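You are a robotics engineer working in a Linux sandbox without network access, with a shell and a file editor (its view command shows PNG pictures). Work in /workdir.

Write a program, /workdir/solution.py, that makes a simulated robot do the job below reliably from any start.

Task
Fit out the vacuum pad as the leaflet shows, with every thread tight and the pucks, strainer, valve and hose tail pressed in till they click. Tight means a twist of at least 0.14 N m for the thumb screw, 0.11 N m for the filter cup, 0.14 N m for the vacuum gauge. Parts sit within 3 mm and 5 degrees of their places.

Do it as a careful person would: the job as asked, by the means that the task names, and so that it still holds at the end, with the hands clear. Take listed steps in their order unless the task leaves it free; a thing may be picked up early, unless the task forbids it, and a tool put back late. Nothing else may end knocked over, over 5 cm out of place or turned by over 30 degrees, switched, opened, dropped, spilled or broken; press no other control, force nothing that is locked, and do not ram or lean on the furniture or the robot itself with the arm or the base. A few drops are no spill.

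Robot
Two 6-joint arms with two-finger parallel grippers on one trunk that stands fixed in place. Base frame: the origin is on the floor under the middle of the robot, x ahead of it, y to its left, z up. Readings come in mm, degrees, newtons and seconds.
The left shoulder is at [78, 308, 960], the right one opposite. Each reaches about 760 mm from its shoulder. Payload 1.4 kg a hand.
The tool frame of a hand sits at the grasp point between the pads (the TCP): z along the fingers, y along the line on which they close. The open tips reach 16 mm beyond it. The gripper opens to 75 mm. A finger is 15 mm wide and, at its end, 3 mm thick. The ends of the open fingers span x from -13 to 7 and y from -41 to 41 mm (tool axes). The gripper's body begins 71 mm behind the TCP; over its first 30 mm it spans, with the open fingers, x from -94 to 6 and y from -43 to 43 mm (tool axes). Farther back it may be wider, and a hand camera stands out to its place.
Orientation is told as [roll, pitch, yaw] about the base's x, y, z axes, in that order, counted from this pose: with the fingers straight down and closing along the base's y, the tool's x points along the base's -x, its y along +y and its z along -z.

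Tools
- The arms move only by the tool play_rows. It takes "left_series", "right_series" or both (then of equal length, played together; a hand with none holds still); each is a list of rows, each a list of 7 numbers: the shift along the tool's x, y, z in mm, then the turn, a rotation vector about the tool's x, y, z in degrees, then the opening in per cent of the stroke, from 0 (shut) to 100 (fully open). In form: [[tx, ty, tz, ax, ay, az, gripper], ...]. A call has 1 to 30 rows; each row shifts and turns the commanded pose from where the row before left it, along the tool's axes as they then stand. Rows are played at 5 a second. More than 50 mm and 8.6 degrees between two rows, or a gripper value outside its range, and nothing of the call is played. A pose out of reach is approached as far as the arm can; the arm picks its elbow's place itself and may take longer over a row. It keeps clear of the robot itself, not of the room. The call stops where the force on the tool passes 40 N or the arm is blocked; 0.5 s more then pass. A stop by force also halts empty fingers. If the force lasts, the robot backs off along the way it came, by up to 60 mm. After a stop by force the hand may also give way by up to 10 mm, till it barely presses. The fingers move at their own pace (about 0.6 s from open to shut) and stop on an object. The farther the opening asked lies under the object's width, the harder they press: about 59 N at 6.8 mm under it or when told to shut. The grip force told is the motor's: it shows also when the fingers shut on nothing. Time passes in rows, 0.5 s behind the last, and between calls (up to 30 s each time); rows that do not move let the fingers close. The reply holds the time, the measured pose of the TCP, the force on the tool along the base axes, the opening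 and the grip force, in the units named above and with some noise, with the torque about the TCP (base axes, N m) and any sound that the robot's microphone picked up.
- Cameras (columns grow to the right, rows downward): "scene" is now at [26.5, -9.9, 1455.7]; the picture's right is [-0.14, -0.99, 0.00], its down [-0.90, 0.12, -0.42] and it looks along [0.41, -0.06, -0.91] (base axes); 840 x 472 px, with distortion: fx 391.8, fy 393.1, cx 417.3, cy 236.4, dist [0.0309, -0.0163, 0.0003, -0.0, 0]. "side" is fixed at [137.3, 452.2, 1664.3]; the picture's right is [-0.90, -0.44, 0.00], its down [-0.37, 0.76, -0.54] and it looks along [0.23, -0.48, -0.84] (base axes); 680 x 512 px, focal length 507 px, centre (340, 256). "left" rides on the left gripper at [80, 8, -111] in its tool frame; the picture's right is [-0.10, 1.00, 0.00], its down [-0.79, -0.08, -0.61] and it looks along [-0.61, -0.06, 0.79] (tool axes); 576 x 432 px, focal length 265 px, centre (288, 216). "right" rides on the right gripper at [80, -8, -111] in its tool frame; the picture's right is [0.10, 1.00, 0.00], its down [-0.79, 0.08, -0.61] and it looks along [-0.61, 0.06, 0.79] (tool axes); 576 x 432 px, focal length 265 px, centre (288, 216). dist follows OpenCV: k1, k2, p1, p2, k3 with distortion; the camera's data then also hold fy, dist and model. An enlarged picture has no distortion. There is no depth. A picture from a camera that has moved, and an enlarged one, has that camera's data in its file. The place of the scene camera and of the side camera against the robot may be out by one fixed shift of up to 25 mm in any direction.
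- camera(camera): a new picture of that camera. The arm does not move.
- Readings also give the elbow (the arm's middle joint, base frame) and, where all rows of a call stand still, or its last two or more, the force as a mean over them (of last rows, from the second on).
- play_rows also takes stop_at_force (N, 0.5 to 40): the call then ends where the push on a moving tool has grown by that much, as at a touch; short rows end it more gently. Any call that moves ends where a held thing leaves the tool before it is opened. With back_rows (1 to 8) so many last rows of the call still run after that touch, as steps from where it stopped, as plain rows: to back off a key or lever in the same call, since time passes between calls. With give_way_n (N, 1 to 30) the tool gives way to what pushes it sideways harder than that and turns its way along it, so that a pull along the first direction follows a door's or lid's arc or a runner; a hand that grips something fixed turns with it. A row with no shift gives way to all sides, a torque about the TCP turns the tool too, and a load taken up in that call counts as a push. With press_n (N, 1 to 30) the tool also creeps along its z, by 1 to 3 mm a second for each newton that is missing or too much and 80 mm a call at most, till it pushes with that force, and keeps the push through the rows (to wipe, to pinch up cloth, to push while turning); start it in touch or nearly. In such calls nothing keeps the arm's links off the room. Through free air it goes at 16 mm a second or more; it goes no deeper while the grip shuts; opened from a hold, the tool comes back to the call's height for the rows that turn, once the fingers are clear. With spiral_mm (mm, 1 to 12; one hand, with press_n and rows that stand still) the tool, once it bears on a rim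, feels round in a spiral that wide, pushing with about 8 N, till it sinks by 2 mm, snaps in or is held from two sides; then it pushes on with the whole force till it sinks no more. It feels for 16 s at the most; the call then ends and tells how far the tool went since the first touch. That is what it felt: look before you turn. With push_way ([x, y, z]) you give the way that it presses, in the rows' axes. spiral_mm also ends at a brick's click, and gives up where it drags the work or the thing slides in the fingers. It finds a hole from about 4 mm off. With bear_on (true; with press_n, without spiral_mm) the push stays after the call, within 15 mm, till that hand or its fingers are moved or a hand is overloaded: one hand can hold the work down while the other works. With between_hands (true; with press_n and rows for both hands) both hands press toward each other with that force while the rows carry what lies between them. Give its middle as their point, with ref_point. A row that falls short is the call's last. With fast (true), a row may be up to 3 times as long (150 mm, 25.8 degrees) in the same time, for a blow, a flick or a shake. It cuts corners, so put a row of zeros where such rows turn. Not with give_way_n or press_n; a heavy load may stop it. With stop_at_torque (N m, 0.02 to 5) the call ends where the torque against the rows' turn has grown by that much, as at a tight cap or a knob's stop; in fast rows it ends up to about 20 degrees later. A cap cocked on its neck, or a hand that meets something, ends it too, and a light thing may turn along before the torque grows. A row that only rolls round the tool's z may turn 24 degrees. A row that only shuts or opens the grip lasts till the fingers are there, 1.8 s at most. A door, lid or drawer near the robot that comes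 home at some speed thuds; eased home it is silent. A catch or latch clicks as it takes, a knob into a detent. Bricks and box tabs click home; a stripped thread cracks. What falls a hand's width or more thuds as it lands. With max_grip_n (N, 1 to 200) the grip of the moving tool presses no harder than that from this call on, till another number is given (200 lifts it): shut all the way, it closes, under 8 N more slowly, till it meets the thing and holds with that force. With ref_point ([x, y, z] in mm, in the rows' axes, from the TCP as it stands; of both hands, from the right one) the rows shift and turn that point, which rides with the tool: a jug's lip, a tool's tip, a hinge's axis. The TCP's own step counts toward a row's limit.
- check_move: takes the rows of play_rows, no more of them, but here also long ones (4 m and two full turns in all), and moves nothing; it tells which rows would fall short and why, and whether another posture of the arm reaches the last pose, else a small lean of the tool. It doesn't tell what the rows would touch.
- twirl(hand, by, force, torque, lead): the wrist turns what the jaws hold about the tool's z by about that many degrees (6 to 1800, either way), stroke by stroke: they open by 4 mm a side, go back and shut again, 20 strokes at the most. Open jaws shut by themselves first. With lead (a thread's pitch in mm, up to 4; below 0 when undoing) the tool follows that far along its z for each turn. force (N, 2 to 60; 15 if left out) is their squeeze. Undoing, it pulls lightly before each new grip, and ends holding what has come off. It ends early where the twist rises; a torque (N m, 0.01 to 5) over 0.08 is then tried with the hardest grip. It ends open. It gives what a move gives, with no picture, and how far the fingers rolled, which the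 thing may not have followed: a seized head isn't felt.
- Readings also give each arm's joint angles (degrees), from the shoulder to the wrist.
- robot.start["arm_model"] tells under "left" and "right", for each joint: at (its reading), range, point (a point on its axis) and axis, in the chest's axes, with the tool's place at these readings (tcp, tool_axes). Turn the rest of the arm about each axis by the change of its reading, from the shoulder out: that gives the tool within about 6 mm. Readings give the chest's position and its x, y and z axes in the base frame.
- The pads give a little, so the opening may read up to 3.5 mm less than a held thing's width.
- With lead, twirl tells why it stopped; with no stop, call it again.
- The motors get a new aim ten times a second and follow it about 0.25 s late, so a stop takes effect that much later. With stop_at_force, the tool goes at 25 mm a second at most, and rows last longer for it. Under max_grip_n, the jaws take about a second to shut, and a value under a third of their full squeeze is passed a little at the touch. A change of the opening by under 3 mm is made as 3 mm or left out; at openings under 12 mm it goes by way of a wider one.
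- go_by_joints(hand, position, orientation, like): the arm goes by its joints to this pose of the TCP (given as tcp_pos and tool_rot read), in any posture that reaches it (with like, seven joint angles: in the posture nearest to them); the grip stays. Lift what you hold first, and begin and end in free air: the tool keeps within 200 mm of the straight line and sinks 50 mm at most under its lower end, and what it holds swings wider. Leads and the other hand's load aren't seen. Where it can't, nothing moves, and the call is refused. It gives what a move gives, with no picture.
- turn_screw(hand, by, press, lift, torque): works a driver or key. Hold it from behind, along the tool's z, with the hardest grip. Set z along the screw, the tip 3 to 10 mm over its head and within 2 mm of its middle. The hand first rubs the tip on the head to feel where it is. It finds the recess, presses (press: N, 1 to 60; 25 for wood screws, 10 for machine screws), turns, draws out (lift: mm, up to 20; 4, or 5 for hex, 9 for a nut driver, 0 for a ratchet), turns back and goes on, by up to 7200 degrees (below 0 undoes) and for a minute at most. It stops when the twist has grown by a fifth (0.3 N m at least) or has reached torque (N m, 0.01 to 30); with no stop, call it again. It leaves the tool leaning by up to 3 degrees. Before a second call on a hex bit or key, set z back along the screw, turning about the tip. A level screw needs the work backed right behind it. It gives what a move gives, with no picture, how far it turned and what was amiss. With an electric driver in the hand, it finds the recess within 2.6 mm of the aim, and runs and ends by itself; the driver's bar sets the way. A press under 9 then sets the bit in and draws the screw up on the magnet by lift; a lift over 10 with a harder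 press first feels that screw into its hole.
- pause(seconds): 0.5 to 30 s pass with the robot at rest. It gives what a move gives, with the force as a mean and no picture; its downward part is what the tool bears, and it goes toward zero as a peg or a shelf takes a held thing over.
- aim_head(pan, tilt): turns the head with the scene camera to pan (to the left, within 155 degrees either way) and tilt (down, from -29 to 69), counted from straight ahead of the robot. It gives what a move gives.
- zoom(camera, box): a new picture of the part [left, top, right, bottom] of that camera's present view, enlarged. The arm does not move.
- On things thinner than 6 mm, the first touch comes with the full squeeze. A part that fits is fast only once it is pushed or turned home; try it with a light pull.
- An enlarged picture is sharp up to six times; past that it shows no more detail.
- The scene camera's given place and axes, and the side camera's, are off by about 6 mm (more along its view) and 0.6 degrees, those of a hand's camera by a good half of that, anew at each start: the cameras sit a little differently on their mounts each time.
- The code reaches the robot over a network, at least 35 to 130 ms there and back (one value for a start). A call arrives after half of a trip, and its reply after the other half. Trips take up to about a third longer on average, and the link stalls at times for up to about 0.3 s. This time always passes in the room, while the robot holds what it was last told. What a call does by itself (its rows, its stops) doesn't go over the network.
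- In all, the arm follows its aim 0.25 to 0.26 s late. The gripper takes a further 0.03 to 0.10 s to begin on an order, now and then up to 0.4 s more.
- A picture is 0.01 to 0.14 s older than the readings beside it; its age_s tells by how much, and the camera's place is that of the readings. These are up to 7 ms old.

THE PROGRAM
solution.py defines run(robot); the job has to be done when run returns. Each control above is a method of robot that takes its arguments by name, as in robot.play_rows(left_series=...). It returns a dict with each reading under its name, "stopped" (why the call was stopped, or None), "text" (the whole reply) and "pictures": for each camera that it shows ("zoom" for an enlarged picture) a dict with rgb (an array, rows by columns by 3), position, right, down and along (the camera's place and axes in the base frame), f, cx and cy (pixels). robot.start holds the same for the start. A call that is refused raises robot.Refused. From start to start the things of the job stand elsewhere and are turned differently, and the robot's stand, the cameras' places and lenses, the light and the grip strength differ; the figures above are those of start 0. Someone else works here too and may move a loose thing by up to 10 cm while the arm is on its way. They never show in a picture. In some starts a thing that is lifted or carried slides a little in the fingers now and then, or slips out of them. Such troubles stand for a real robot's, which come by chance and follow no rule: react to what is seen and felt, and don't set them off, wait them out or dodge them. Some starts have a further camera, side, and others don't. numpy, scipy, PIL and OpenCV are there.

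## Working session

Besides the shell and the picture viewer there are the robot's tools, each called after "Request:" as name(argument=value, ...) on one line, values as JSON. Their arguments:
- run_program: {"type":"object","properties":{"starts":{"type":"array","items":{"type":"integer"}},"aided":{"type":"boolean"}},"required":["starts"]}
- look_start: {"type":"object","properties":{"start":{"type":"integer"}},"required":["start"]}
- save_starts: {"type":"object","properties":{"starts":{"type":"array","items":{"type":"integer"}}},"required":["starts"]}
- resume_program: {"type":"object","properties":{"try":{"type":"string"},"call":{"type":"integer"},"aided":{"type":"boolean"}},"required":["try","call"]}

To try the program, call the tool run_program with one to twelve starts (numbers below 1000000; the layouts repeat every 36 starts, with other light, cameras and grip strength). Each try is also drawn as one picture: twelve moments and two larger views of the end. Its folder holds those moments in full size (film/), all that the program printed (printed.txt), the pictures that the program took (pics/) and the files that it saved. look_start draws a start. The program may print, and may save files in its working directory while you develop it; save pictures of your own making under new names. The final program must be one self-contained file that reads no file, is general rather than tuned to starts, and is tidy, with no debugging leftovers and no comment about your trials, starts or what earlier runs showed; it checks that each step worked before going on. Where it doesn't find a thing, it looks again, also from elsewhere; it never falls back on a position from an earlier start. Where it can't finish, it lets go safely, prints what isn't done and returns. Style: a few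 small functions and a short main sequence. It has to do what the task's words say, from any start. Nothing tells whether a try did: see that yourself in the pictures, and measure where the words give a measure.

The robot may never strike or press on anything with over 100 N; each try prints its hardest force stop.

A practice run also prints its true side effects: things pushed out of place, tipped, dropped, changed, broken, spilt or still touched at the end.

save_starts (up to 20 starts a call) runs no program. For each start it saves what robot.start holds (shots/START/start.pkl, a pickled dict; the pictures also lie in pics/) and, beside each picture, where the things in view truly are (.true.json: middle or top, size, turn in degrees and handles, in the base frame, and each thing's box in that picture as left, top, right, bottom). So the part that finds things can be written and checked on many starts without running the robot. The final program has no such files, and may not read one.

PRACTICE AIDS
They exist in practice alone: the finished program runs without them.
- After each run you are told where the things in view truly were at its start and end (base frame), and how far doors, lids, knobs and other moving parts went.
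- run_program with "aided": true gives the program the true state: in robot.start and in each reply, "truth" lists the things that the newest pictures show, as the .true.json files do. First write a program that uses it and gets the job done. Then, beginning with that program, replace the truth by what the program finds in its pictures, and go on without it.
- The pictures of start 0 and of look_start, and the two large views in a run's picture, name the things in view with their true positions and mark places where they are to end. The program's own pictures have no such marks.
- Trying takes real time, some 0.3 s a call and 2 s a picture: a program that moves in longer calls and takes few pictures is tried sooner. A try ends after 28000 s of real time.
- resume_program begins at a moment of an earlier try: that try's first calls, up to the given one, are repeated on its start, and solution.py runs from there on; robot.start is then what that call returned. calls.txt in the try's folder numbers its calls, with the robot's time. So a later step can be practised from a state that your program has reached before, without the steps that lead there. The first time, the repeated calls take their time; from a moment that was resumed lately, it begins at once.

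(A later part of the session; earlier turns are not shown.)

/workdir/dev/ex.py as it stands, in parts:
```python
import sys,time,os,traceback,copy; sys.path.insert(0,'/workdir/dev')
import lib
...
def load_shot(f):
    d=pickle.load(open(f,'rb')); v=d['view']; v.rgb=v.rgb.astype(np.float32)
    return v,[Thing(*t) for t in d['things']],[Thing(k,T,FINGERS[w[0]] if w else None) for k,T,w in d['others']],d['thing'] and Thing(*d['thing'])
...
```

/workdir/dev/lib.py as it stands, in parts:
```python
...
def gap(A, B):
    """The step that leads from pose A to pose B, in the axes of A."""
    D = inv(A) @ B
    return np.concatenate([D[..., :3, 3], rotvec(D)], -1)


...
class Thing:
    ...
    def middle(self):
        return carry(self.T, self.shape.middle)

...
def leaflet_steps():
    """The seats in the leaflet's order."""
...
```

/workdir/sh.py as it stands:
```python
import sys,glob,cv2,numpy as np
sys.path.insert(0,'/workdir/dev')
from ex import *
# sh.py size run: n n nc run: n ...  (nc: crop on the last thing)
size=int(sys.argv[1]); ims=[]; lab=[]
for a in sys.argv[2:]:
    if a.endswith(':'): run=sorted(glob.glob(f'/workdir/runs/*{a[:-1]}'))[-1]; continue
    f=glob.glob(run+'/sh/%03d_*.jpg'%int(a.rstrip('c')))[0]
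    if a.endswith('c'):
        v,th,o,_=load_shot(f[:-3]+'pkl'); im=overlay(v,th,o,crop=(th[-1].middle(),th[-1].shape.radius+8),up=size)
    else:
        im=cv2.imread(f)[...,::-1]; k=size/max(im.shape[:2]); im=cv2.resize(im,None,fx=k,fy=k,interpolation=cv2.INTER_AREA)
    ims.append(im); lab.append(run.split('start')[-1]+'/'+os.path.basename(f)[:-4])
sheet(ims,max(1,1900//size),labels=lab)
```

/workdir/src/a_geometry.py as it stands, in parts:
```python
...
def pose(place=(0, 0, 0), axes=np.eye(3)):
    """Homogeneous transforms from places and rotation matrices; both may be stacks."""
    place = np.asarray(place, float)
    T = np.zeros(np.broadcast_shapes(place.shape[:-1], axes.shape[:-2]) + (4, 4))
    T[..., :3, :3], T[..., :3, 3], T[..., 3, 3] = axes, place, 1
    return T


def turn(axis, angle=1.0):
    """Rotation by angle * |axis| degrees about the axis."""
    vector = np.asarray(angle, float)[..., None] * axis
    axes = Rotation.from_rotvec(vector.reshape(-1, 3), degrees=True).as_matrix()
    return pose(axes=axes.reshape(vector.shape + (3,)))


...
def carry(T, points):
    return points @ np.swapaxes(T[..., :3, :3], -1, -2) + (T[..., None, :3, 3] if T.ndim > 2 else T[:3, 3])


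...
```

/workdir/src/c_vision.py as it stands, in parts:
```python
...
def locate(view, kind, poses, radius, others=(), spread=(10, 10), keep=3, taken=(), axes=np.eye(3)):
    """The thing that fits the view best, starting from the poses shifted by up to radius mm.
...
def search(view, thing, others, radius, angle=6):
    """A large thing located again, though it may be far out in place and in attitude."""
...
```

```bash
cd /workdir; cat > dev/roll1.py <<'EOF'
import sys,glob; sys.path.insert(0,'/workdir/dev')
from ex import *
seats=[s for s in leaflet_steps() if 'strip' in s.kind]
for f in sorted(glob.glob('/workdir/runs/04[789]_*/sh/*_measure.pkl')):
    v,things,others,_=load_shot(f)
    t=things[-1]
    if 'strip' not in t.kind: continue
    pad=[o for o in others if o.kind=='pad'][0]
    seat=min((s for s in seats if s.kind==t.kind),key=lambda s: norm((pad.T@s.T)[:3,3]-t.middle()))
    place=pad.T@seat.T
    out=[]
    for roll in 0,21,-21,45:
        T=place@pose([0,-np.sign(roll)*1.3*(abs(roll)<30),1.7*(roll!=0)+0.6*(roll==45)])@turn(X,roll)
        s=locate(v,t.kind,T[None],3,others,(2,1.5),1)
        out.append('%.2f(%4.0f|%4.1f %4.1f)'%(s.quality,gap(place,s.T)[3],*gap(place,s.T)[1:3]))
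    e=carry(inv(place),v.eye)
    print(f[14:].replace('_measure.pkl',''),t.kind[:5],seats.index(seat),*out,e.round(0))
EOF
OMP_NUM_THREADS=1 timeout 550 python3 dev/roll1.py
```

```text
047_start13/sh/063 long  0 0.85(  -0|-0.1  0.9) 0.82(  21| 2.2  2.2) 0.75( -21|-2.1  1.8) 0.62(  45| 1.9  2.2) [-74.   8. 169.]
047_start13/sh/074 long  1 0.86(  -0| 0.7  0.6) 0.71(  21| 2.8  2.0) 0.67( -21|-1.1  2.2) 0.51(  45|-1.5  2.4) [ 98.  -8. 152.]
047_start13/sh/081 short 2 0.86(  -0|-0.3  0.2) 0.70(  21| 1.3  1.7) 0.80( -21|-2.5  1.9) 0.48(  45| 1.9  2.2) [-98.   7. 153.]
047_start13/sh/086 short 3 0.87(   0| 0.5  0.2) 0.73(  21| 2.8  1.8) 0.68( -21|-1.2  1.9) 0.52(  45|-1.7  2.5) [ 77.  -7. 169.]
047_start13/sh/087 long  0 0.87(   0| 0.1  0.6) 0.58(  21| 1.4  1.7) 0.77( -21|-1.1  1.5) 0.60(  46| 0.2  2.1) [ 30. 104. 231.]
047_start13/sh/088 long  1 0.90(  -0|-0.0  0.3) 0.58(  21| 1.0  1.6) 0.61( -21|-2.0  2.2) 0.67(  45| 0.3  2.3) [ 43. 123. 214.]
047_start23/sh/061 long  0 0.80(   0|-0.2  1.0) 0.75(  21| 1.7  2.2) 0.70( -21|-2.3  2.0) 0.52(  45| 1.8  1.9) [-83.   8. 169.]
047_start23/sh/066 long  1 0.83(   0| 0.3  0.3) 0.67(  21| 2.4  2.1) 0.73( -21|-1.4  1.8) 0.57(  45|-1.9  2.0) [ 81.  -9. 165.]
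047_start23/sh/071 short 2 0.84(  -0|-0.4 -0.0) 0.75(  21| 1.3  1.7) 0.78( -21|-2.6  1.9) 0.48(  45| 1.9  2.1) [-81.   6. 167.]
047_start23/sh/076 short 3 0.89(   0| 0.6  0.1) 0.79(  21| 2.3  1.6) 0.62( -21|-1.0  2.1) 0.48(  45|-1.5  2.5) [ 82.  -6. 170.]
047_start23/sh/077 long  0 0.85(   0| 0.0  0.6) 0.57(  21| 1.4  1.8) 0.76( -21|-1.2  1.2) 0.60(  46| 0.5  2.5) [ 24. 108. 227.]
047_start23/sh/078 long  1 0.87(  -0| 0.0  0.4) 0.59(  21| 0.9  1.6) 0.71( -21|-1.2  1.5) 0.66(  45| 0.3  2.5) [ 36. 117. 206.]
047_start6/sh/062 long  0 0.71(   0|-0.0  0.6) 0.60(  21| 2.0  2.4) 0.61( -21|-2.1  2.1) 0.41(  45| 2.1  1.9) [-97.  11. 154.]
047_start6/sh/067 long  1 0.75(  -0| 0.0  0.5) 0.61(  21| 2.1  2.3) 0.69( -21|-1.8  1.8) 0.42(  45|-2.1  2.4) [116. -11. 138.]
047_start6/sh/081 short 2 0.83(   0|-0.4  0.2) 0.71(  21| 1.2  1.7) 0.77( -21|-2.6  1.9) 0.43(  45|-1.7  2.2) [-100.    6.  159.]
047_start6/sh/088 short 3 0.87(  -0| 0.9 -0.0) 0.77(  21| 3.2  1.7) 0.68( -21|-0.8  1.6) 0.48(  45|-1.4  2.4) [ 75.  -8. 170.]
047_start6/sh/089 long  0 0.85(   0| 0.6  0.8) 0.81(  20| 2.4  1.9) 0.65( -21|-2.4  1.9) 0.45(  45|-1.0  2.4) [-105.  -32.  207.]
047_start6/sh/090 long  1 0.88(  -0| 0.1  0.3) 0.62(  21| 1.0  1.6) 0.63( -21|-2.0  1.7) 0.69(  45| 0.3  2.4) [ 47. 127. 212.]
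047_start9/sh/075 long  0 0.83(   0|-0.5  0.5) 0.74(  21| 1.4  2.4) 0.65( -20|-2.5  2.3) 0.54(  45| 1.8  2.1) [-74.   3. 167.]
047_start9/sh/080 long  1 0.79(  -0| 0.4  1.0) 0.71(  21| 2.7  2.0) 0.67( -21|-1.3  1.9) 0.56(  45|-1.8  2.3) [ 74.  -5. 163.]
047_start9/sh/085 short 2 0.81(   0|-0.6 -0.1) 0.70(  21| 1.1  1.9) 0.72( -21|-3.0  1.8) 0.46(  45|-1.7  2.0) [-96.   3. 149.]
047_start9/sh/090 short 3 0.88(   0| 0.8 -0.2) 0.74(  21| 3.3  2.0) 0.69( -21|-0.8  1.9) 0.52(  45| 1.7  1.9) [ 39.  -3. 176.]
047_start9/sh/091 long  0 0.88(   0|-0.1  0.4) 0.59(  21| 1.1  1.5) 0.71( -21|-1.9  1.6) 0.64(  46|-0.1  1.7) [-11.  99. 210.]
047_start9/sh/092 long  1 0.88(  -0|-0.7  0.5) 0.57(  21| 0.2  1.6) 0.71( -21|-1.6  1.6) 0.69(  44| 0.2  2.9) [ 43. 120. 204.]
049_start0/sh/057 long  0 0.88(   0|-0.1  1.0) 0.75(  21| 1.6  1.9) 0.69( -21|-2.2  2.3) 0.56(  45| 2.0  2.0) [-83.  13. 164.]
049_start0/sh/070 long  1 0.87(  -0| 0.5  0.4) 0.68(  21| 2.5  2.2) 0.66( -21|-1.4  2.2) 0.51(  45|-1.6  2.4) [101. -11. 151.]
049_start0/sh/076 short 2 0.83(   0|-0.9  0.1) 0.62(  21| 0.8  2.0) 0.56( -21|-2.8  2.2) 0.45(  45| 1.3  2.2) [-101.   10.  152.]
049_start0/sh/081 short 3 0.86(   0|-0.0  0.3) 0.59(  21| 1.9  2.2) 0.70( -21|-1.6  1.9) 0.49(  45|-2.0  2.3) [ 83. -12. 165.]
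049_start0/sh/082 long  0 0.92(   0| 0.5  0.4) 0.79(  21| 2.4  1.9) 0.62( -20|-2.4  2.1) 0.47(  45|-1.1  2.3) [-123.  -37.  226.]
049_start0/sh/083 long  1 0.62(  -0| 3.1  0.1) 0.58(  21| 1.8  1.9) 0.82( -21| 0.2  1.4) 0.65(  45|-1.7  2.7) [ 44. 117. 214.]
049_start0/sh/084 short 2 0.90(  -0|-0.7  0.3) 0.69(  21| 2.1  1.8) 0.85( -21|-2.7  1.8) 0.45(  45|-1.2  2.0) [113.  27. 197.]
049_start0/sh/085 short 3 0.92(   0|-0.2  0.3) 0.90(  21| 1.7  1.5) 0.60( -21|-1.7  1.9) 0.55(  46| 4.4  2.7) [-110.  -61.  201.]
049_start10/sh/150 long  0 0.84(   0| 0.8  0.2) 0.71(  21| 2.7  2.0) 0.58( -21|-0.8  1.8) 0.41(  45| 1.2  2.3) [-122.  -30.  197.]
049_start10/sh/155 long  1 0.78(   0|-0.8  0.8) 0.70(  21| 1.0  2.0) 0.70( -21|-2.2  1.8) 0.45(  45|-1.8  2.2) [ 97.  -3. 144.]
049_start10/sh/160 short 2 0.84(   0| 0.7  0.2) 0.70(  21| 3.4  1.8) 0.74( -21|-0.9  1.6) 0.44(  45|-1.7  2.2) [101.   3. 178.]
049_start10/sh/165 short 3 0.89(  -0|-0.3  0.0) 0.70(  21| 1.3  1.7) 0.77( -21|-2.4  1.8) 0.48(  45| 1.9  1.9) [-112.    4.  147.]
049_start10/sh/166 long  0 0.80(   0| 0.4  0.3) 0.77(  21| 1.6  1.7) 0.54( -21|-1.1  2.0) 0.59(  44| 0.2  1.9) [109. -83. 196.]
049_start10/sh/167 long  1 0.65(  -0| 1.1  0.3) 0.52(  21| 1.4  1.9) 0.63( -21|-0.8  1.9) 0.43(  45|-1.6  1.9) [-119.   12.  200.]
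049_start10/sh/168 short 2 0.76(  -0|-0.1 -0.1) 0.57(  21| 1.3  1.8) 0.73( -21|-1.6  1.7) 0.53(  45|-4.1  1.9) [ 77.  89. 211.]
049_start10/sh/169 short 3 0.87(   0|-0.3 -0.2) 0.57(  21| 1.4  1.6) 0.78( -21|-1.0  1.6) 0.54(  45| 0.0  2.6) [-79.  86. 196.]
049_start10/sh/241 long  0 0.73(   0| 0.1  0.5) 0.69(  21| 0.8  1.4) 0.51( -21|-0.8  1.7) 0.51(  45|-0.6  1.7) [ -25. -152.  225.]
049_start10/sh/242 long  1 0.84(   0| 0.1  0.4) 0.58(  21| 0.9  1.5) 0.67( -21|-0.6  1.4) 0.63(  44| 0.5  2.6) [ 14. 130. 195.]
049_start10/sh/243 short 2 0.73(  -0| 0.8 -0.1) 0.72(  21| 2.3  1.3) 0.58( -21|-2.3  1.6) 0.40(  45| 0.7  2.5) [115. -59. 209.]
049_start10/sh/244 short 3 0.86(   0|-0.3 -0.1) 0.57(  21| 1.3  1.7) 0.78( -21|-0.8  2.1) 0.64(  46| 0.2  1.9) [-71.  84. 183.]
049_start12/sh/069 long  0 0.84(   0|-0.4  0.4) 0.75(  21| 1.5  2.3) 0.71( -21|-2.5  2.0) 0.51(  45| 1.9  2.3) [-75.   7. 166.]
049_start12/sh/074 long  1 0.75(  -0| 0.3  0.5) 0.60(  21| 2.4  2.1) 0.67( -21|-1.5  1.8) 0.49(  45|-1.9  2.0) [ 95.  -7. 153.]
049_start12/sh/079 short 2 0.86(   0|-0.9  0.2) 0.68(  21| 0.8  1.8) 0.77( -21|-3.1  1.8) 0.48(  45|-1.7  2.3) [-73.   7. 171.]
049_start12/sh/084 short 3 0.82(  -0|-0.2  0.3) 0.66(  21| 2.7  2.0) 0.68( -21|-1.3  1.8) 0.48(  45|-1.9  2.2) [ 72.  -6. 168.]
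049_start12/sh/085 long  0 0.71(   0|-1.2  0.3) 0.63(  21| 2.4  2.1) 0.68( -21|-2.1  1.9) 0.47(  45|-1.8  2.2) [-120.  -13.  200.]
049_start12/sh/086 long  1 0.88(  -0| 0.2  0.5) 0.57(  21| 1.2  1.8) 0.74( -21|-1.4  1.4) 0.67(  45| 0.2  2.2) [ 78. 124. 210.]
049_start12/sh/087 short 2 0.88(   0| 0.0  0.2) 0.85(  21| 1.7  1.5) 0.62( -21|-1.4  1.9) 0.51(  45| 0.3  2.6) [-84. -77. 208.]
049_start12/sh/088 short 3 0.91(   0| 0.2  0.1) 0.86(  21| 2.2  1.9) 0.70( -21|-1.5  1.8) 0.49(  45|-1.8  2.2) [101. -20. 209.]
049_start12/sh/173 long  0 0.62(  -0| 1.5  1.0) 0.55(  21| 1.8  1.5) 0.80( -21| 1.0  2.7) 0.64(  45| 1.1  2.7) [-11. 132. 195.]
049_start12/sh/174 long  1 0.82(  -0| 0.1  0.5) 0.55(  21| 0.9  1.7) 0.64( -21|-0.4  1.7) 0.63(  44| 0.3  2.4) [ 18. 135. 199.]
049_start12/sh/175 short 2 0.87(   0| 0.1  0.1) 0.84(  21| 1.8  1.4) 0.61( -21|-1.3  1.7) 0.47(  45| 0.4  2.4) [-108.  -67.  194.]
049_start12/sh/176 short 3 0.90(   0| 0.6 -0.1) 0.88(  21| 2.3  1.9) 0.54( -21|-1.0  2.1) 0.48(  45|-0.8  2.3) [ 82. -41. 187.]
049_start17/sh/062 long  0 0.88(  -0|-0.3  0.5) 0.82(  20| 2.0  2.1) 0.67( -21|-2.2  2.3) 0.59(  45| 1.9  2.1) [-81.   7. 166.]
049_start17/sh/067 long  1 0.90(   0| 0.6  0.5) 0.68(  21| 2.7  2.3) 0.73( -21|-1.2  2.1) 0.49(  45|-1.6  2.1) [ 83.  -6. 163.]
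049_start17/sh/072 short 2 0.82(  -0| 0.8  0.3) 0.66(  21| 1.3  1.7) 0.72( -21|-0.8  1.8) 0.49(  45| 1.9  2.3) [-79.   8. 165.]
049_start17/sh/077 short 3 0.86(   0| 0.7  0.3) 0.74(  21| 3.1  1.7) 0.68( -21|-0.9  1.6) 0.50(  45|-1.5  2.1) [ 81.  -5. 169.]
049_start17/sh/078 long  0 0.89(   1| 0.4  0.9) 0.61(  21| 1.4  1.7) 0.79( -21|-0.4  2.0) 0.67(  45| 0.4  2.2) [-52. 113. 214.]
049_start17/sh/079 long  1 0.88(  -0| 0.0  0.4) 0.60(  21| 0.8  1.4) 0.63( -21|-1.3  1.7) 0.68(  44| 0.2  2.3) [  8. 121. 195.]
049_start17/sh/080 short 2 0.86(   0| 0.6  0.5) 0.67(  21| 2.5  2.2) 0.68( -20|-2.1  1.8) 0.44(  45| 1.3  2.3) [-113.  -21.  185.]
049_start17/sh/081 short 3 0.90(   0| 0.8  0.2) 0.86(  21| 2.7  1.5) 0.65( -21|-2.4  1.5) 0.49(  45|-0.5  1.8) [ 94. -42. 176.]
049_start17/sh/153 long  0 0.89(   1| 0.0  0.7) 0.59(  21| 0.9  1.4) 0.75( -21|-0.5  1.6) 0.68(  44| 0.4  2.4) [-24. 131. 212.]
049_start17/sh/154 long  1 0.62(  -0| 0.4  0.5) 0.57(  21| 1.6  2.0) 0.82( -21| 0.1  2.0) 0.63(  45| 0.6  2.5) [-16. 135. 209.]
049_start17/sh/155 short 2 0.89(   0| 0.8  0.6) 0.86(  21| 2.7  1.9) 0.64( -21|-2.4  1.5) 0.46(  45| 1.2  2.2) [-114.  -39.  208.]
049_start17/sh/156 short 3 0.87(   0| 0.0 -0.1) 0.83(  21| 1.9  1.2) 0.60( -21|-1.6  1.7) 0.45(  45| 4.8  2.8) [127. -42. 195.]
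```

```bash
cd /workdir; grep -h "measure fence" runs/04[5-9]*/log.txt | head -40; ls runs/049_start0/sh | tail -42 | tr '\n' ' '; grep -n -A60 "===== review" runs/049_start0/log.txt | grep -v "settle\|work\|TRUE" | head -90
```

```text
measure fence 0.82 [ 1.2  0.2  0.9  0.2 -1.   0.1]
measure fence 0.8 [ 0.8 -0.1  4.9  0.2 -0.1  0. ]
measure fence 0.74 [ 0.2 -0.2 -0.3 -1.1 -0.6 -0. ]
measure fence 0.81 [ 1.  -0.   0.5  0.1 -0.7  0.2]
measure fence 0.83 [-1.9 -0.3 10.7  1.2 -0.6 -0.2]
measure fence 0.82 [-0.4  0.8 -0.9  0.7  0.7  0.1]
measure fence 0.85 [ 0.6  0.1  0.5 -0.1 -1.  -0. ]
measure fence 0.86 [ 0.2  0.3 -0.1  0.  -0.7  0.2]
measure fence 0.84 [ 1.6 -0.4  1.3 -0.2 -0.4  0.2]
measure fence 0.9 [ 0.4  1.7  0.3 -0.  -0.5  0.5]
088_hover.jpg 088_hover.pkl 089_survey.jpg 090_inspect.jpg 090_inspect.pkl 091_hover.jpg 091_hover.pkl 092_survey.jpg 093_inspect.jpg 093_inspect.pkl 094_hover.jpg 094_hover.pkl 095_survey.jpg 096_inspect.jpg 096_inspect.pkl 097_hover.jpg 097_hover.pkl 098_survey.jpg 099_inspect.jpg 099_inspect.pkl 100_survey.jpg 101_inspect.jpg 101_inspect.pkl 102_hover.jpg 102_hover.pkl 103_survey.jpg 104_inspect.jpg 104_inspect.pkl 105_hover.jpg 105_hover.pkl 106_survey.jpg 107_survey.jpg 108_inspect.jpg 108_inspect.pkl 109_hover.jpg 109_hover.pkl 110_survey.jpg 111_inspect.jpg 111_inspect.pkl 112_hover.jpg 112_hover.pkl 113_survey.jpg 754:===== review 1642.8
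755-anchor left [ 0.9  1.6 -2.2 -0.  -0.1 -0.1]
757-measure long strip 0.92 [-0.1  0.5  0.4  0.2  0.2  0. ]
760-   #82 measure
762-measure long strip 0.62 [ 0.3  3.1  0.  -0.   0.   0. ]
765-   #83 measure
768-  poke 4.0 [1.8, 0.7, 5.0] [-0.6 -0.3  4.4]
769-  poke 8.0 [-0.2, -0.9, 5.4] [-0.4 -0.7  4.2]
770-  poke 4 [0.0, -0.8, 3.9] [-0.7  0.1  4.5]
772-  poke 4.0 [0.8, 0.5, 2.8] [0.8 1.1 1.1]
773-  poke 8.0 [0.2, 0.1, 8.6] [0.6 0.9 0.8]
774-  poke 4 [0.7, 1.2, 3.3] [0.5 1.4 1.1]
776-  poke 4.0 [-1.4, 0.8, 2.4] [1.3 0.8 5.3]
777-  poke 8.0 [0.3, 0.1, 8.5] [1.2 0.6 4.9]
778-  poke 4 [-0.1, 0.9, 4.1] [1.3 0.6 5.3]
779-stands long strip [4.5 1.1 5.3]
782-  poke 4.0 [1.2, 0.4, 2.5] [-0.1  0.5  4.6]
783-  poke 8.0 [0.6, 0.1, 7.6] [-0.1  0.3  4.4]
784-  poke 4 [0.1, 0.2, 3.8] [0.3 0.2 4.6]
786-  poke 4.0 [1.0, 0.8, 4.7] [0.3 1.8 0.6]
787-  poke 8.0 [-0.1, -0.8, 8.3] [-0.6  2.3  0.7]
788-  poke 4 [-0.6, 0.9, 4.6] [0.4 1.4 0.6]
790-  poke 4.0 [0.1, -0.8, 1.6] [0.1 1.7 4.9]
791-  poke 8.0 [-1.1, 0.2, 7.2] [-0.6  1.8  4.4]
792-  poke 4 [-0.9, -0.4, 1.1] [-0.2  1.5  4.8]
793-stands long strip [4.6 0.6 4.8]
795-measure short strip 0.9 [-0.6 -0.7  0.3 -0.1 -0.2 -0.1]
798-   #84 measure
802-measure short strip 0.92 [ 0.1 -0.2  0.2  0.1 -0.1 -0. ]
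805-   #85 measure
806-===== 9 long strip 1734.8
807-   #86 survey
808- rest/free 0.69 0.83 20.98 [12.8  9.7  6.1]
809-   #87 inspect
810- seen long strip 0.69 5.97 [-10.8 -10.4  -0.2] 19.26
811-take long strip right 10.75 10.07 tilt 22.24 12 19
812-   #88 hover
813- seen long strip 0.61 3.94 [-5.2 -8.8  0. ] 19.21
814-awkward None 56.53 [50.9]
```

```bash
cd /workdir; cat > dev/roll2.py <<'EOF'
import sys,glob; sys.path.insert(0,'/workdir/dev')
from ex import *
v,things,others,thing=load_shot('/workdir/runs/049_start0/sh/087_inspect.pkl')
pad=[o for o in others if o.kind=='pad'][0]
print('eye',carry(inv(pad.T),v.eye),'thing',gap(pad.T,thing.T),'seen',gap(pad.T,things[0].T),[o.kind for o in others])
free=search(v,thing,others,20,10); print('free',free.quality,gap(pad.T,free.T))
EOF
OMP_NUM_THREADS=1 python3 dev/roll2.py; python3 sh.py 500 049_start0: 83 87 88
```

```text
eye [ -19.1 -172.4  202.6] thing [   0.   -61.8    1.9    0.     0.1 -179.8] seen [-11.  -72.    1.7  -2.2 -29.9 176.8] ['finger', 'finger', 'pad', 'manifold', 'screw', 'screw', 'puck', 'puck', 'puck', 'puck', 'strainer', 'long strip', 'short strip', 'short strip']
free 0.8303004947410177 [   2.1  -62.6    7.8  -11.6   30.2 -174.7]
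```

View /workdir/pics/m.png

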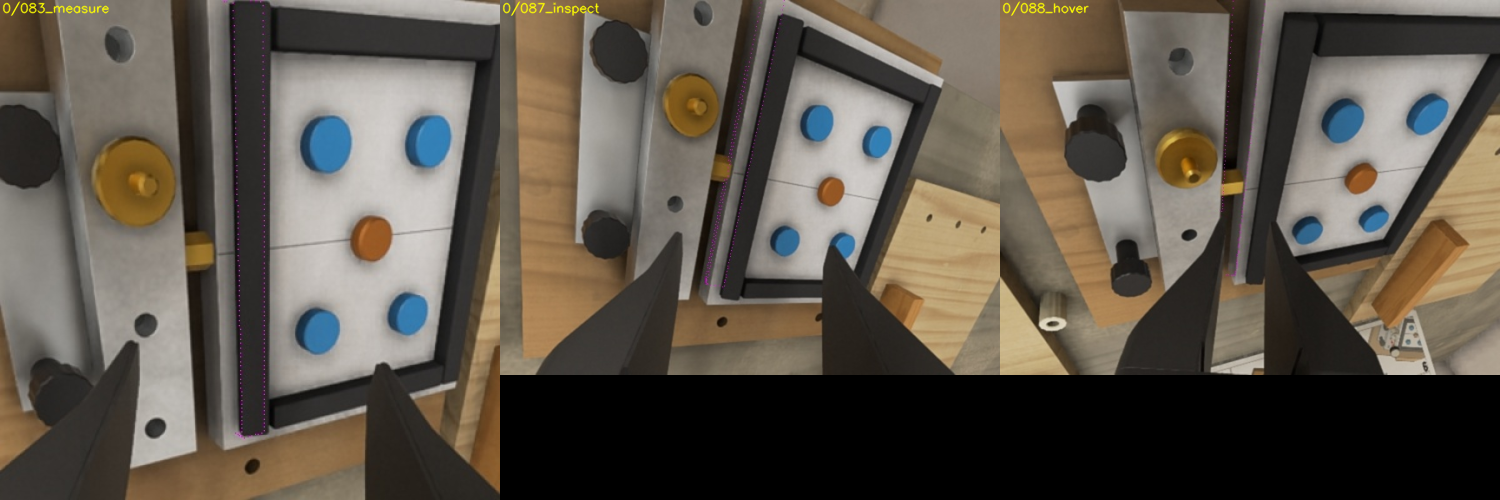

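```bash
cd /workdir; grep -A12 ASTRAY runs/049_start1[02]/log.txt runs/047_*/log.txt | cut -c1-420 | grep -v "settle\|work\|seen\|#" | head -70; grep -h " seen .* strip" runs/04[0-9]*/log.txt | awk '{print $4}' | sort | uniq -c | tr '\n' ' '
```

```text
runs/049_start10/log.txt:ASTRAY [[ 26.9  80.4  13.8  68.   54.4 -61.6]
runs/049_start10/log.txt- [ 19.1  12.2 135.2   3.1 119.   40.9]] 8 time: 2863.4
runs/049_start10/log.txt-left_tcp_pos: [392.3, 243.3, 796.8]
runs/049_start10/log.txt-left_tool_rot: [1.8, -39.2, 28.7]
runs/049_start10/log.txt-left_ft_force: [-0.5, 0.5, 0.7]
runs/049_start10/log.txt-left_ft_torque: [-0.02, -0.02, 0.01]
runs/049_start10/log.txt-left_grip_width: 10.5
runs/049_start10/log.txt-left_grasp_force: 51.9
runs/049_start10/log.txt-left_joint angles: [19.2, 16.3, 0.0, 137.9, -1.4, 119.4, 41.3]
runs/049_start10/log.txt-left_elbow: [149.0, 269.1, 1213.0]
runs/049_start10/log.txt-right_tcp_pos: [148.7, -478.5, 999.9]
runs/049_start10/log.txt-right_tool_rot: [0.2, -0.2, 0.1]
runs/049_start10/log.txt-right_ft_force: [0.7, 0.5, 0.0]
--
runs/049_start12/log.txt:ASTRAY [[-21.   10.1 142.1  18.8  44.  -76.7]
runs/049_start12/log.txt- [ 12.8  19.8 127.8  35.2  52.8  86.8]] 38 time: 2244.2
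runs/049_start12/log.txt-left_tcp_pos: [147.7, 476.7, 999.9]
runs/049_start12/log.txt-left_tool_rot: [-0.4, -0.2, -0.3]
runs/049_start12/log.txt-left_ft_force: [-0.1, -0.4, 0.1]
runs/049_start12/log.txt-left_ft_torque: [0.0, -0.04, 0.01]
runs/049_start12/log.txt-left_grip_width: 50.0
runs/049_start12/log.txt-left_grasp_force: 0.1
runs/049_start12/log.txt-left_joint angles: [-53.7, -11.0, 0.0, 109.9, 81.3, 89.6, -53.9]
runs/049_start12/log.txt-left_elbow: [42.0, 276.1, 1219.0]
runs/049_start12/log.txt-right_tcp_pos: [216.2, -231.5, 943.6]
runs/049_start12/log.txt-right_tool_rot: [36.4, -25.6, 13.7]
runs/049_start12/log.txt-right_ft_force: [-0.4, -0.6, -1.2]
      1 0.38       1 0.46       2 0.47       2 0.48       1 0.52       2 0.53       1 0.57       1 0.59       2 0.6       1 0.61       1 0.62       2 0.69       2 0.71       1 0.73       3 0.75       1 0.76       3 0.77       1 0.78       2 0.79       5 0.8       3 0.81       3 0.82      13 0.83      11 0.84      28 0.85      30 0.86      33 0.87      41 0.88      22 0.89      27 0.9      14 0.91      13 0.92       8 0.93       3 0.94       1 0.95 
```

```bash
cd /workdir; grep -B14 -A28 ASTRAY runs/049_start12/log.txt | cut -c1-300 ; grep -B6 -A28 ASTRAY runs/049_start10/log.txt | cut -c1-300 | grep -v "^left_\|^right_"
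```

```text
 held 0.78 [-0.2  1.4 -0.2 -0.  -0.   0. ]
set down 21.2 [ 336.3 -279.   779.4] tilt 3.0 87.0
  settle [ 0.6 -1.   0.8]
 rest/free 0.74 0.74 91.92 [ 0.5 -0.3 -0.9]
   #135 inspect
 seen hose tail 0.74 6.75 [-2.   1.4 -2.1] 90.03
take hose tail right 15.29 8.12 tilt 50.03 8.4 24.4
   #136 hover
 seen hose tail 0.65 6.42 [-0.   0.5  1.3] 89.47
  settle [-1.   0.5 -0.7]
 grip 8.0 [-0.6 -1.1 -0.4  0.  -0.3  0. ]
 lifted 14.73 [0.3, -0.2, -1.7]
 held 0.63 [-0.2 -0.   0.   0.   0.  -0. ]
arrive hose tail 6.3 tilt 39.68
ASTRAY [[-21.   10.1 142.1  18.8  44.  -76.7]
 [ 12.8  19.8 127.8  35.2  52.8  86.8]] 38 time: 2244.2
left_tcp_pos: [147.7, 476.7, 999.9]
left_tool_rot: [-0.4, -0.2, -0.3]
left_ft_force: [-0.1, -0.4, 0.1]
left_ft_torque: [0.0, -0.04, 0.01]
left_grip_width: 50.0
left_grasp_force: 0.1
left_joint angles: [-53.7, -11.0, 0.0, 109.9, 81.3, 89.6, -53.9]
left_elbow: [42.0, 276.1, 1219.0]
right_tcp_pos: [216.2, -231.5, 943.6]
right_tool_rot: [36.4, -25.6, 13.7]
right_ft_force: [-0.4, -0.6, -1.2]
right_ft_torque: [0.05, 0.01, 0.02]
right_grip_width: 7.7
right_grasp_force: 51.0
right_joint angles: [-11.1, -24.7, 0.0, 138.2, 61.2, 46.7, -31.2]
right_elbow: [-29.1, -282.8, 1200.0]
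right hand out of reach, approached as far as the arm can: row 1 (row 1: the arm would meet the robot's body; short by 20.0 mm and 0.0 degrees)
right joints allow a turn about the tool's z of: [0.0, -90.0]
chest position: [0.0, -0.1, 960.2]
chest axes: [[1.0, 0.0, 0.0], [0.0, 1.0, 0.0], [0.0, 0.0, 1.0]]
head pan, tilt: [0.0, 56.0]
anchor right [-67.4   2.  164.5  17.3  17.9 102.8]
 work manifold 0.67 [ 0.9  1.6 -0.7 -0.  -0.   0.3]
 held 0.65 [ 0.  0.  0. -0.  0.  0.]
   #137 aim
  dry [-0.1 -0.9 14.6 -0.4 -0.  -0. ]
 work manifold 0.66 [ 0.1 -0.2 -0.6 -0.  -0.  -0. ]
 held 0.79 [-0.3 -0.   0.1  0.   0.1 -0. ]
   #144 aim
STOPPED play_rows 2855.2 stopped in row 3 (left hand): the force on the tool passed its limit at 40 N (the readings are from after the stop); the commanded pose is now the measured one
TROUBLE stopped in row 3 (left hand): the force on the tool passed its limit at 40 N (the readings are from after the stop); the commanded pose is now the measured one 2855.2
 lifted 7.21 [-1.1, -0.4, -0.4]
set down 44.59 [386.9 252.2 786.4] tilt 39.55 0.0
ASTRAY [[ 26.9  80.4  13.8  68.   54.4 -61.6]
 [ 19.1  12.2 135.2   3.1 119.   40.9]] 8 time: 2863.4
left joints allow a turn about the tool's z of: [170.0, -70.0]
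chest position: [0.1, -0.1, 959.9]
chest axes: [[1.0, 0.0, 0.0], [0.0, 1.0, 0.0], [0.0, 0.0, 1.0]]
head pan, tilt: [0.0, 56.0]
stops so far: 2, the hardest at 40 N
anchor left [-13.5  -3.6 -10.1   0.1  -0.2  -0.1]
  settle [-0.   0.4  0.2]
anchor left [-1.7  0.8 -1.8 -0.3 -0.3  0.2]
   #145 survey
anchor left [-4.   1.4 -0.4 -0.1 -0.2 -0. ]
 rest/free 0.85 0.84 2.96 [-0.2 -0.   0.2]
```

```bash
cd /workdir; ls runs/049_start12 | head -20; head -c 600 runs/049_start12/calls.txt; echo; grep -c "" runs/049_start1?/calls.txt; grep -l "out of reach" -r runs/049_* --include=*.txt; cat dev/dbg.py | head -60
```

```text
calls.txt
film
film.png
log.txt
pics
printed.txt
sh
solution.py
1 1.8 s go_by_joints
2 3.3 s go_by_joints
3 4.4 s aim_head
4 4.5 s camera
5 4.6 s zoom
6 5.2 s zoom
7 5.2 s zoom
8 5.3 s zoom
9 5.5 s zoom
10 5.5 s zoom
11 5.6 s zoom
12 5.7 s zoom
13 5.8 s zoom
14 5.9 s zoom
15 6.0 s zoom
16 6.0 s zoom
17 6.1 s zoom
18 27.9 s play_rows
19 28.7 s go_by_joints
20 28.8 s camera
21 33.1 s play_rows
22 33.8 s go_by_joints
23 33.9 s camera
24 38.6 s play_rows
25 39.4 s go_by_joints
26 39.5 s camera
27 42.9 s play_rows
28 43.7 s go_by_joints
29 43.7 s camera
30 47.7 s play_rows
31 48.5 s go_by_joints
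32 48.5 s camera
33 52.4 s play_rows
34 53.1 s go_by_joints
35 53.
runs/049_start10/calls.txt:3521
runs/049_start12/calls.txt:2471
runs/049_start17/calls.txt:2277
runs/049_start12/log.txt
import numpy as np, cv2, pickle
def overlay(view, things, others=(), crop=None, up=1, img=None, col=(255,0,255)):
    im=np.clip(view.rgb if img is None else img,0,255).astype(np.uint8)
    if crop is None: lo=np.zeros(2,int); hi=view.size
    else:
        c=view.project(crop[0]); r=crop[1]*view.scale(crop[0]); lo=np.clip(c-r,0,view.size-2).astype(int); hi=np.clip(c+r,lo+2,view.size).astype(int)
    im=np.ascontiguousarray(im[lo[1]:hi[1],lo[0]:hi[0]])
    if up>20: up=up/max(im.shape[:2])
    im=cv2.resize(im,None,fx=up,fy=up,interpolation=cv2.INTER_CUBIC)
    for t in things:
        px=view.edges(t,[o for o in others if o is not t])[2]
        for u in (px-lo+.5)*up-.5:
            if 0<=u[0]<im.shape[1]-1 and 0<=u[1]<im.shape[0]-1: im[int(u[1]+.5),int(u[0]+.5)]=col
    return im
def sheet(ims,cols,out='/workdir/pics/m.png',labels=None):
    H=max(i.shape[0] for i in ims);W=max(i.shape[1] for i in ims);rows=(len(ims)+cols-1)//cols
    m=np.zeros((rows*H,min(cols,len(ims))*W,3),np.uint8)
    for k,i in enumerate(ims):
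        y,x=k//cols*H,k%cols*W; m[y:y+i.shape[0],x:x+i.shape[1]]=i
        if labels: cv2.putText(m,labels[k],(x+2,y+12),0,.42,(255,255,0),1,cv2.LINE_AA)
    cv2.imwrite(out,m[...,::-1])
TRUTH=[None]
class Log:
    def __init__(s,robot,keep=True): s.r=robot;s.log=[];s.start=robot.start;s.Refused=robot.Refused;s.keep=keep;s.n=0
    def __getattr__(s,n):
        def f(**k):
            s.n+=1
            try: r=getattr(s.r,n)(**k)
            except s.r.Refused as e:
                print('refused',n,e); raise
            if s.keep: s.log.append((n,k,r))
            if r.get('truth'): TRUTH[0]=r['truth']
            return r
        return f
    def save(s): pickle.dump((s.start,s.log),open('log.pkl','wb'))
```

```bash
cd /workdir; cat > solution.py <<'EOF'
import sys; sys.path.insert(0,'/workdir/dev')
from ex import *
def run(robot):
    def show(r):
        print(r['right_tcp_pos'],r['right_tool_rot'],r['stopped'],[l for l in r['text'].split('\n') if 'reach' in l or 'short' in l])
    show(robot.go_by_joints(hand='right',position=[450,-300,950],orientation=[0,0,0]))
    show(robot.play_rows(right_series=[[-20,0,0,0,0,0,100]]*12+[[20,0,0,0,0,0,100]]*12))
    show(robot.play_rows(right_series=[[0,0,0,0,0,0,100]]*2))
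    show(robot.go_by_joints(hand='right',position=[450,-300,950],orientation=[0,0,0]))
    for k in range(14): show(robot.play_rows(right_series=[[-10,0,0,0,0,0,100]]))
    show(robot.play_rows(right_series=[[20,0,0,0,0,0,100]]*7))
    show(robot.go_by_joints(hand='right',position=[450,-300,950],orientation=[0,0,0]))
    show(robot.play_rows(right_series=[[0,0,0,0,0,20,100]]*8+[[0,0,0,0,0,-20,100]]*8))
EOF
```

```text
(no output)
```

Request:
run_program(starts=[0])

```text
start 0: the program ran to its end; ended at 21 s after 21 calls; force stops 0; side effects: none; picture: runs/050_start0/film.png
truly, at the start (base frame, mm): vacuum pad middle [489.0, -85.0, 758.0], turned -89.0 degrees; long seal strip middle [510.0, 280.0, 764.0], turned -90.0 degrees; long seal strip middle [510.0, 236.0, 764.0], turned -90.0 degrees; short seal strip middle [510.0, 192.0, 764.0], turned -90.0 degrees; short seal strip middle [510.0, 148.0, 764.0], turned -90.0 degrees; wooden fence middle [510.0, 100.0, 770.0], turned 0.0 degrees; manifold block middle [566.0, -417.0, 778.0], turned -113.0 degrees; filter cartridge middle [479.0, -241.0, 752.0], turned -74.0 degrees; thumb screw middle [370.0, -400.0, 767.0], turned -90.0 degrees; thumb screw middle [351.0, -518.0, 748.0], turned -82.0 degrees; bronze strainer middle [353.0, -214.0, 748.0], turned -6.0 degrees; support puck middle [349.0, 369.0, 748.0], turned 54.0 degrees; support puck middle [370.0, 215.0, 757.0], turned -90.0 degrees; support puck middle [328.0, 183.0, 748.0], turned 171.0 degrees; support puck middle [370.0, 115.0, 757.0], turned -90.0 degrees; filter cup middle [423.0, -342.0, 778.0], turned 87.0 degrees
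truly, at the end (base frame, mm): vacuum pad middle [489.0, -85.0, 758.0], turned -89.0 degrees; long seal strip middle [510.0, 280.0, 764.0], turned -90.0 degrees; long seal strip middle [510.0, 236.0, 764.0], turned -90.0 degrees; short seal strip middle [510.0, 192.0, 764.0], turned -90.0 degrees; short seal strip middle [510.0, 148.0, 764.0], turned -90.0 degrees; wooden fence middle [510.0, 100.0, 770.0], turned 0.0 degrees; manifold block middle [566.0, -417.0, 778.0], turned -113.0 degrees; filter cartridge middle [479.0, -241.0, 752.0], turned -74.0 degrees; thumb screw middle [370.0, -400.0, 767.0], turned -90.0 degrees; thumb screw middle [351.0, -518.0, 748.0], turned -82.0 degrees; bronze strainer middle [353.0, -214.0, 748.0], turned -6.0 degrees; support puck middle [349.0, 369.0, 748.0], turned 54.0 degrees; support puck middle [370.0, 215.0, 757.0], turned -90.0 degrees; support puck middle [328.0, 183.0, 748.0], turned 171.0 degrees; support puck middle [370.0, 115.0, 757.0], turned -90.0 degrees; filter cup middle [423.0, -342.0, 778.0], turned 87.0 degrees
1, -0.3, 0.6] None []
[477.8, -299.1, 951.2] [0.1, -0.4, 0.6] None ['right hand out of reach, approached as far as the arm can: row 1 (row 1: joint 4 at its end (1 is at the shoulder); short by 12.0 mm and 0.0 degrees)']
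[480.2, -299.3, 950.8] [0.1, -0.7, 0.5] None ['right hand out of reach, approached as far as the arm can: row 1 (row 1: joint 4 at its end (1 is at the shoulder); short by 7.0 mm and 0.0 degrees)']
[482.3, -299.2, 949.3] [0.1, -0.7, 0.5] None ['right hand out of reach, approached as far as the arm can: row 1 (row 1: joint 4 at its end (1 is at the shoulder); short by 7.0 mm and 0.0 degrees)']
[485.2, -299.3, 949.1] [0.1, -1.1, 0.5] None ['right hand out of reach, approached as far as the arm can: row 1 (row 1: joint 4 at its end (1 is at the shoulder); short by 9.0 mm and 0.0 degrees)']
[485.3, -299.1, 948.9] [0.1, -1.1, 0.5] None ['right hand out of reach, approached as far as the arm can: row 1 (row 1: joint 4 at its end (1 is at the shoulder); short by 8.0 mm and 0.0 degrees)']
[487.8, -299.2, 947.4] [0.0, -1.4, 0.5] None ['right hand out of reach, approached as far as the arm can: row 1 (row 1: joint 4 at its end (1 is at the shoulder); short by 8.0 mm and 0.0 degrees)']
[489.2, -299.0, 947.1] [0.1, -1.6, 0.5] None ['right hand out of reach, approached as far as the arm can: row 1 (row 1: joint 4 at its end (1 is at the shoulder); short by 9.0 mm and 0.0 degrees)']
[491.0, -299.3, 946.8] [0.1, -1.7, 0.5] None ['right hand out of reach, approached as far as the arm can: row 1 (row 1: joint 4 at its end (1 is at the shoulder); short by 8.0 mm and 0.0 degrees)']
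[492.4, -299.4, 946.4] [0.1, -1.8, 0.5] None ['right hand out of reach, approached as far as the arm can: row 1 (row 1: joint 4 at its end (1 is at the shoulder); short by 9.0 mm and 0.0 degrees)']
[494.3, -299.1, 946.2] [0.1, -2.0, 0.5] None ['right hand out of reach, approached as far as the arm can: row 1 (row 1: joint 4 at its end (1 is at the shoulder); short by 8.0 mm and 0.0 degrees)']
[497.6, -299.3, 944.0] [0.0, -2.7, 0.5] None ['right hand out of reach, approached as far as the arm can: row 1 (row 1: joint 4 at its end (1 is at the shoulder); short by 9.0 mm and 0.0 degrees)']
[357.3, -299.2, 934.8] [0.1, -2.0, 0.4] None []
[447.8, -299.3, 952.2] [0.1, -0.1, 0.3] None []
[449.9, -301.5, 947.8] [-0.3, -0.1, -123.1] None ['right hand out of reach, approached as far as the arm can: row 7 (row 7: joint 6 at its end (1 is at the shoulder); short by 1.0 mm and 16.0 degrees)']
```

```bash
cd /workdir; head -8 runs/050_start0/printed.txt | cut -c1-300
```

```text
[450.3, -299.1, 954.7] [0.0, -1.0, 0.7] None []
[478.9, -298.9, 954.6] [0.1, -1.0, 0.6] None ['right hand out of reach, approached as far as the arm can: row 2 (row 2: joint 4 at its end (1 is at the shoulder); short by 11.0 mm and 0.0 degrees)']
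[479.0, -299.1, 952.8] [0.1, -0.7, 0.6] None []
[450.3, -299.1, 944.5] [0.1, 0.9, 0.6] None []
[459.2, -299.3, 953.5] [0.1, -0.7, 0.6] None []
[468.2, -299.3, 951.4] [0.1, -0.4, 0.6] None []
[477.5, -299.0, 951.2] [0.1, -0.3, 0.6] None []
[477.8, -299.1, 951.2] [0.1, -0.4, 0.6] None ['right hand out of reach, approached as far as the arm can: row 1 (row 1: joint 4 at its end (1 is at the shoulder); short by 12.0 mm and 0.0 degrees)']
```

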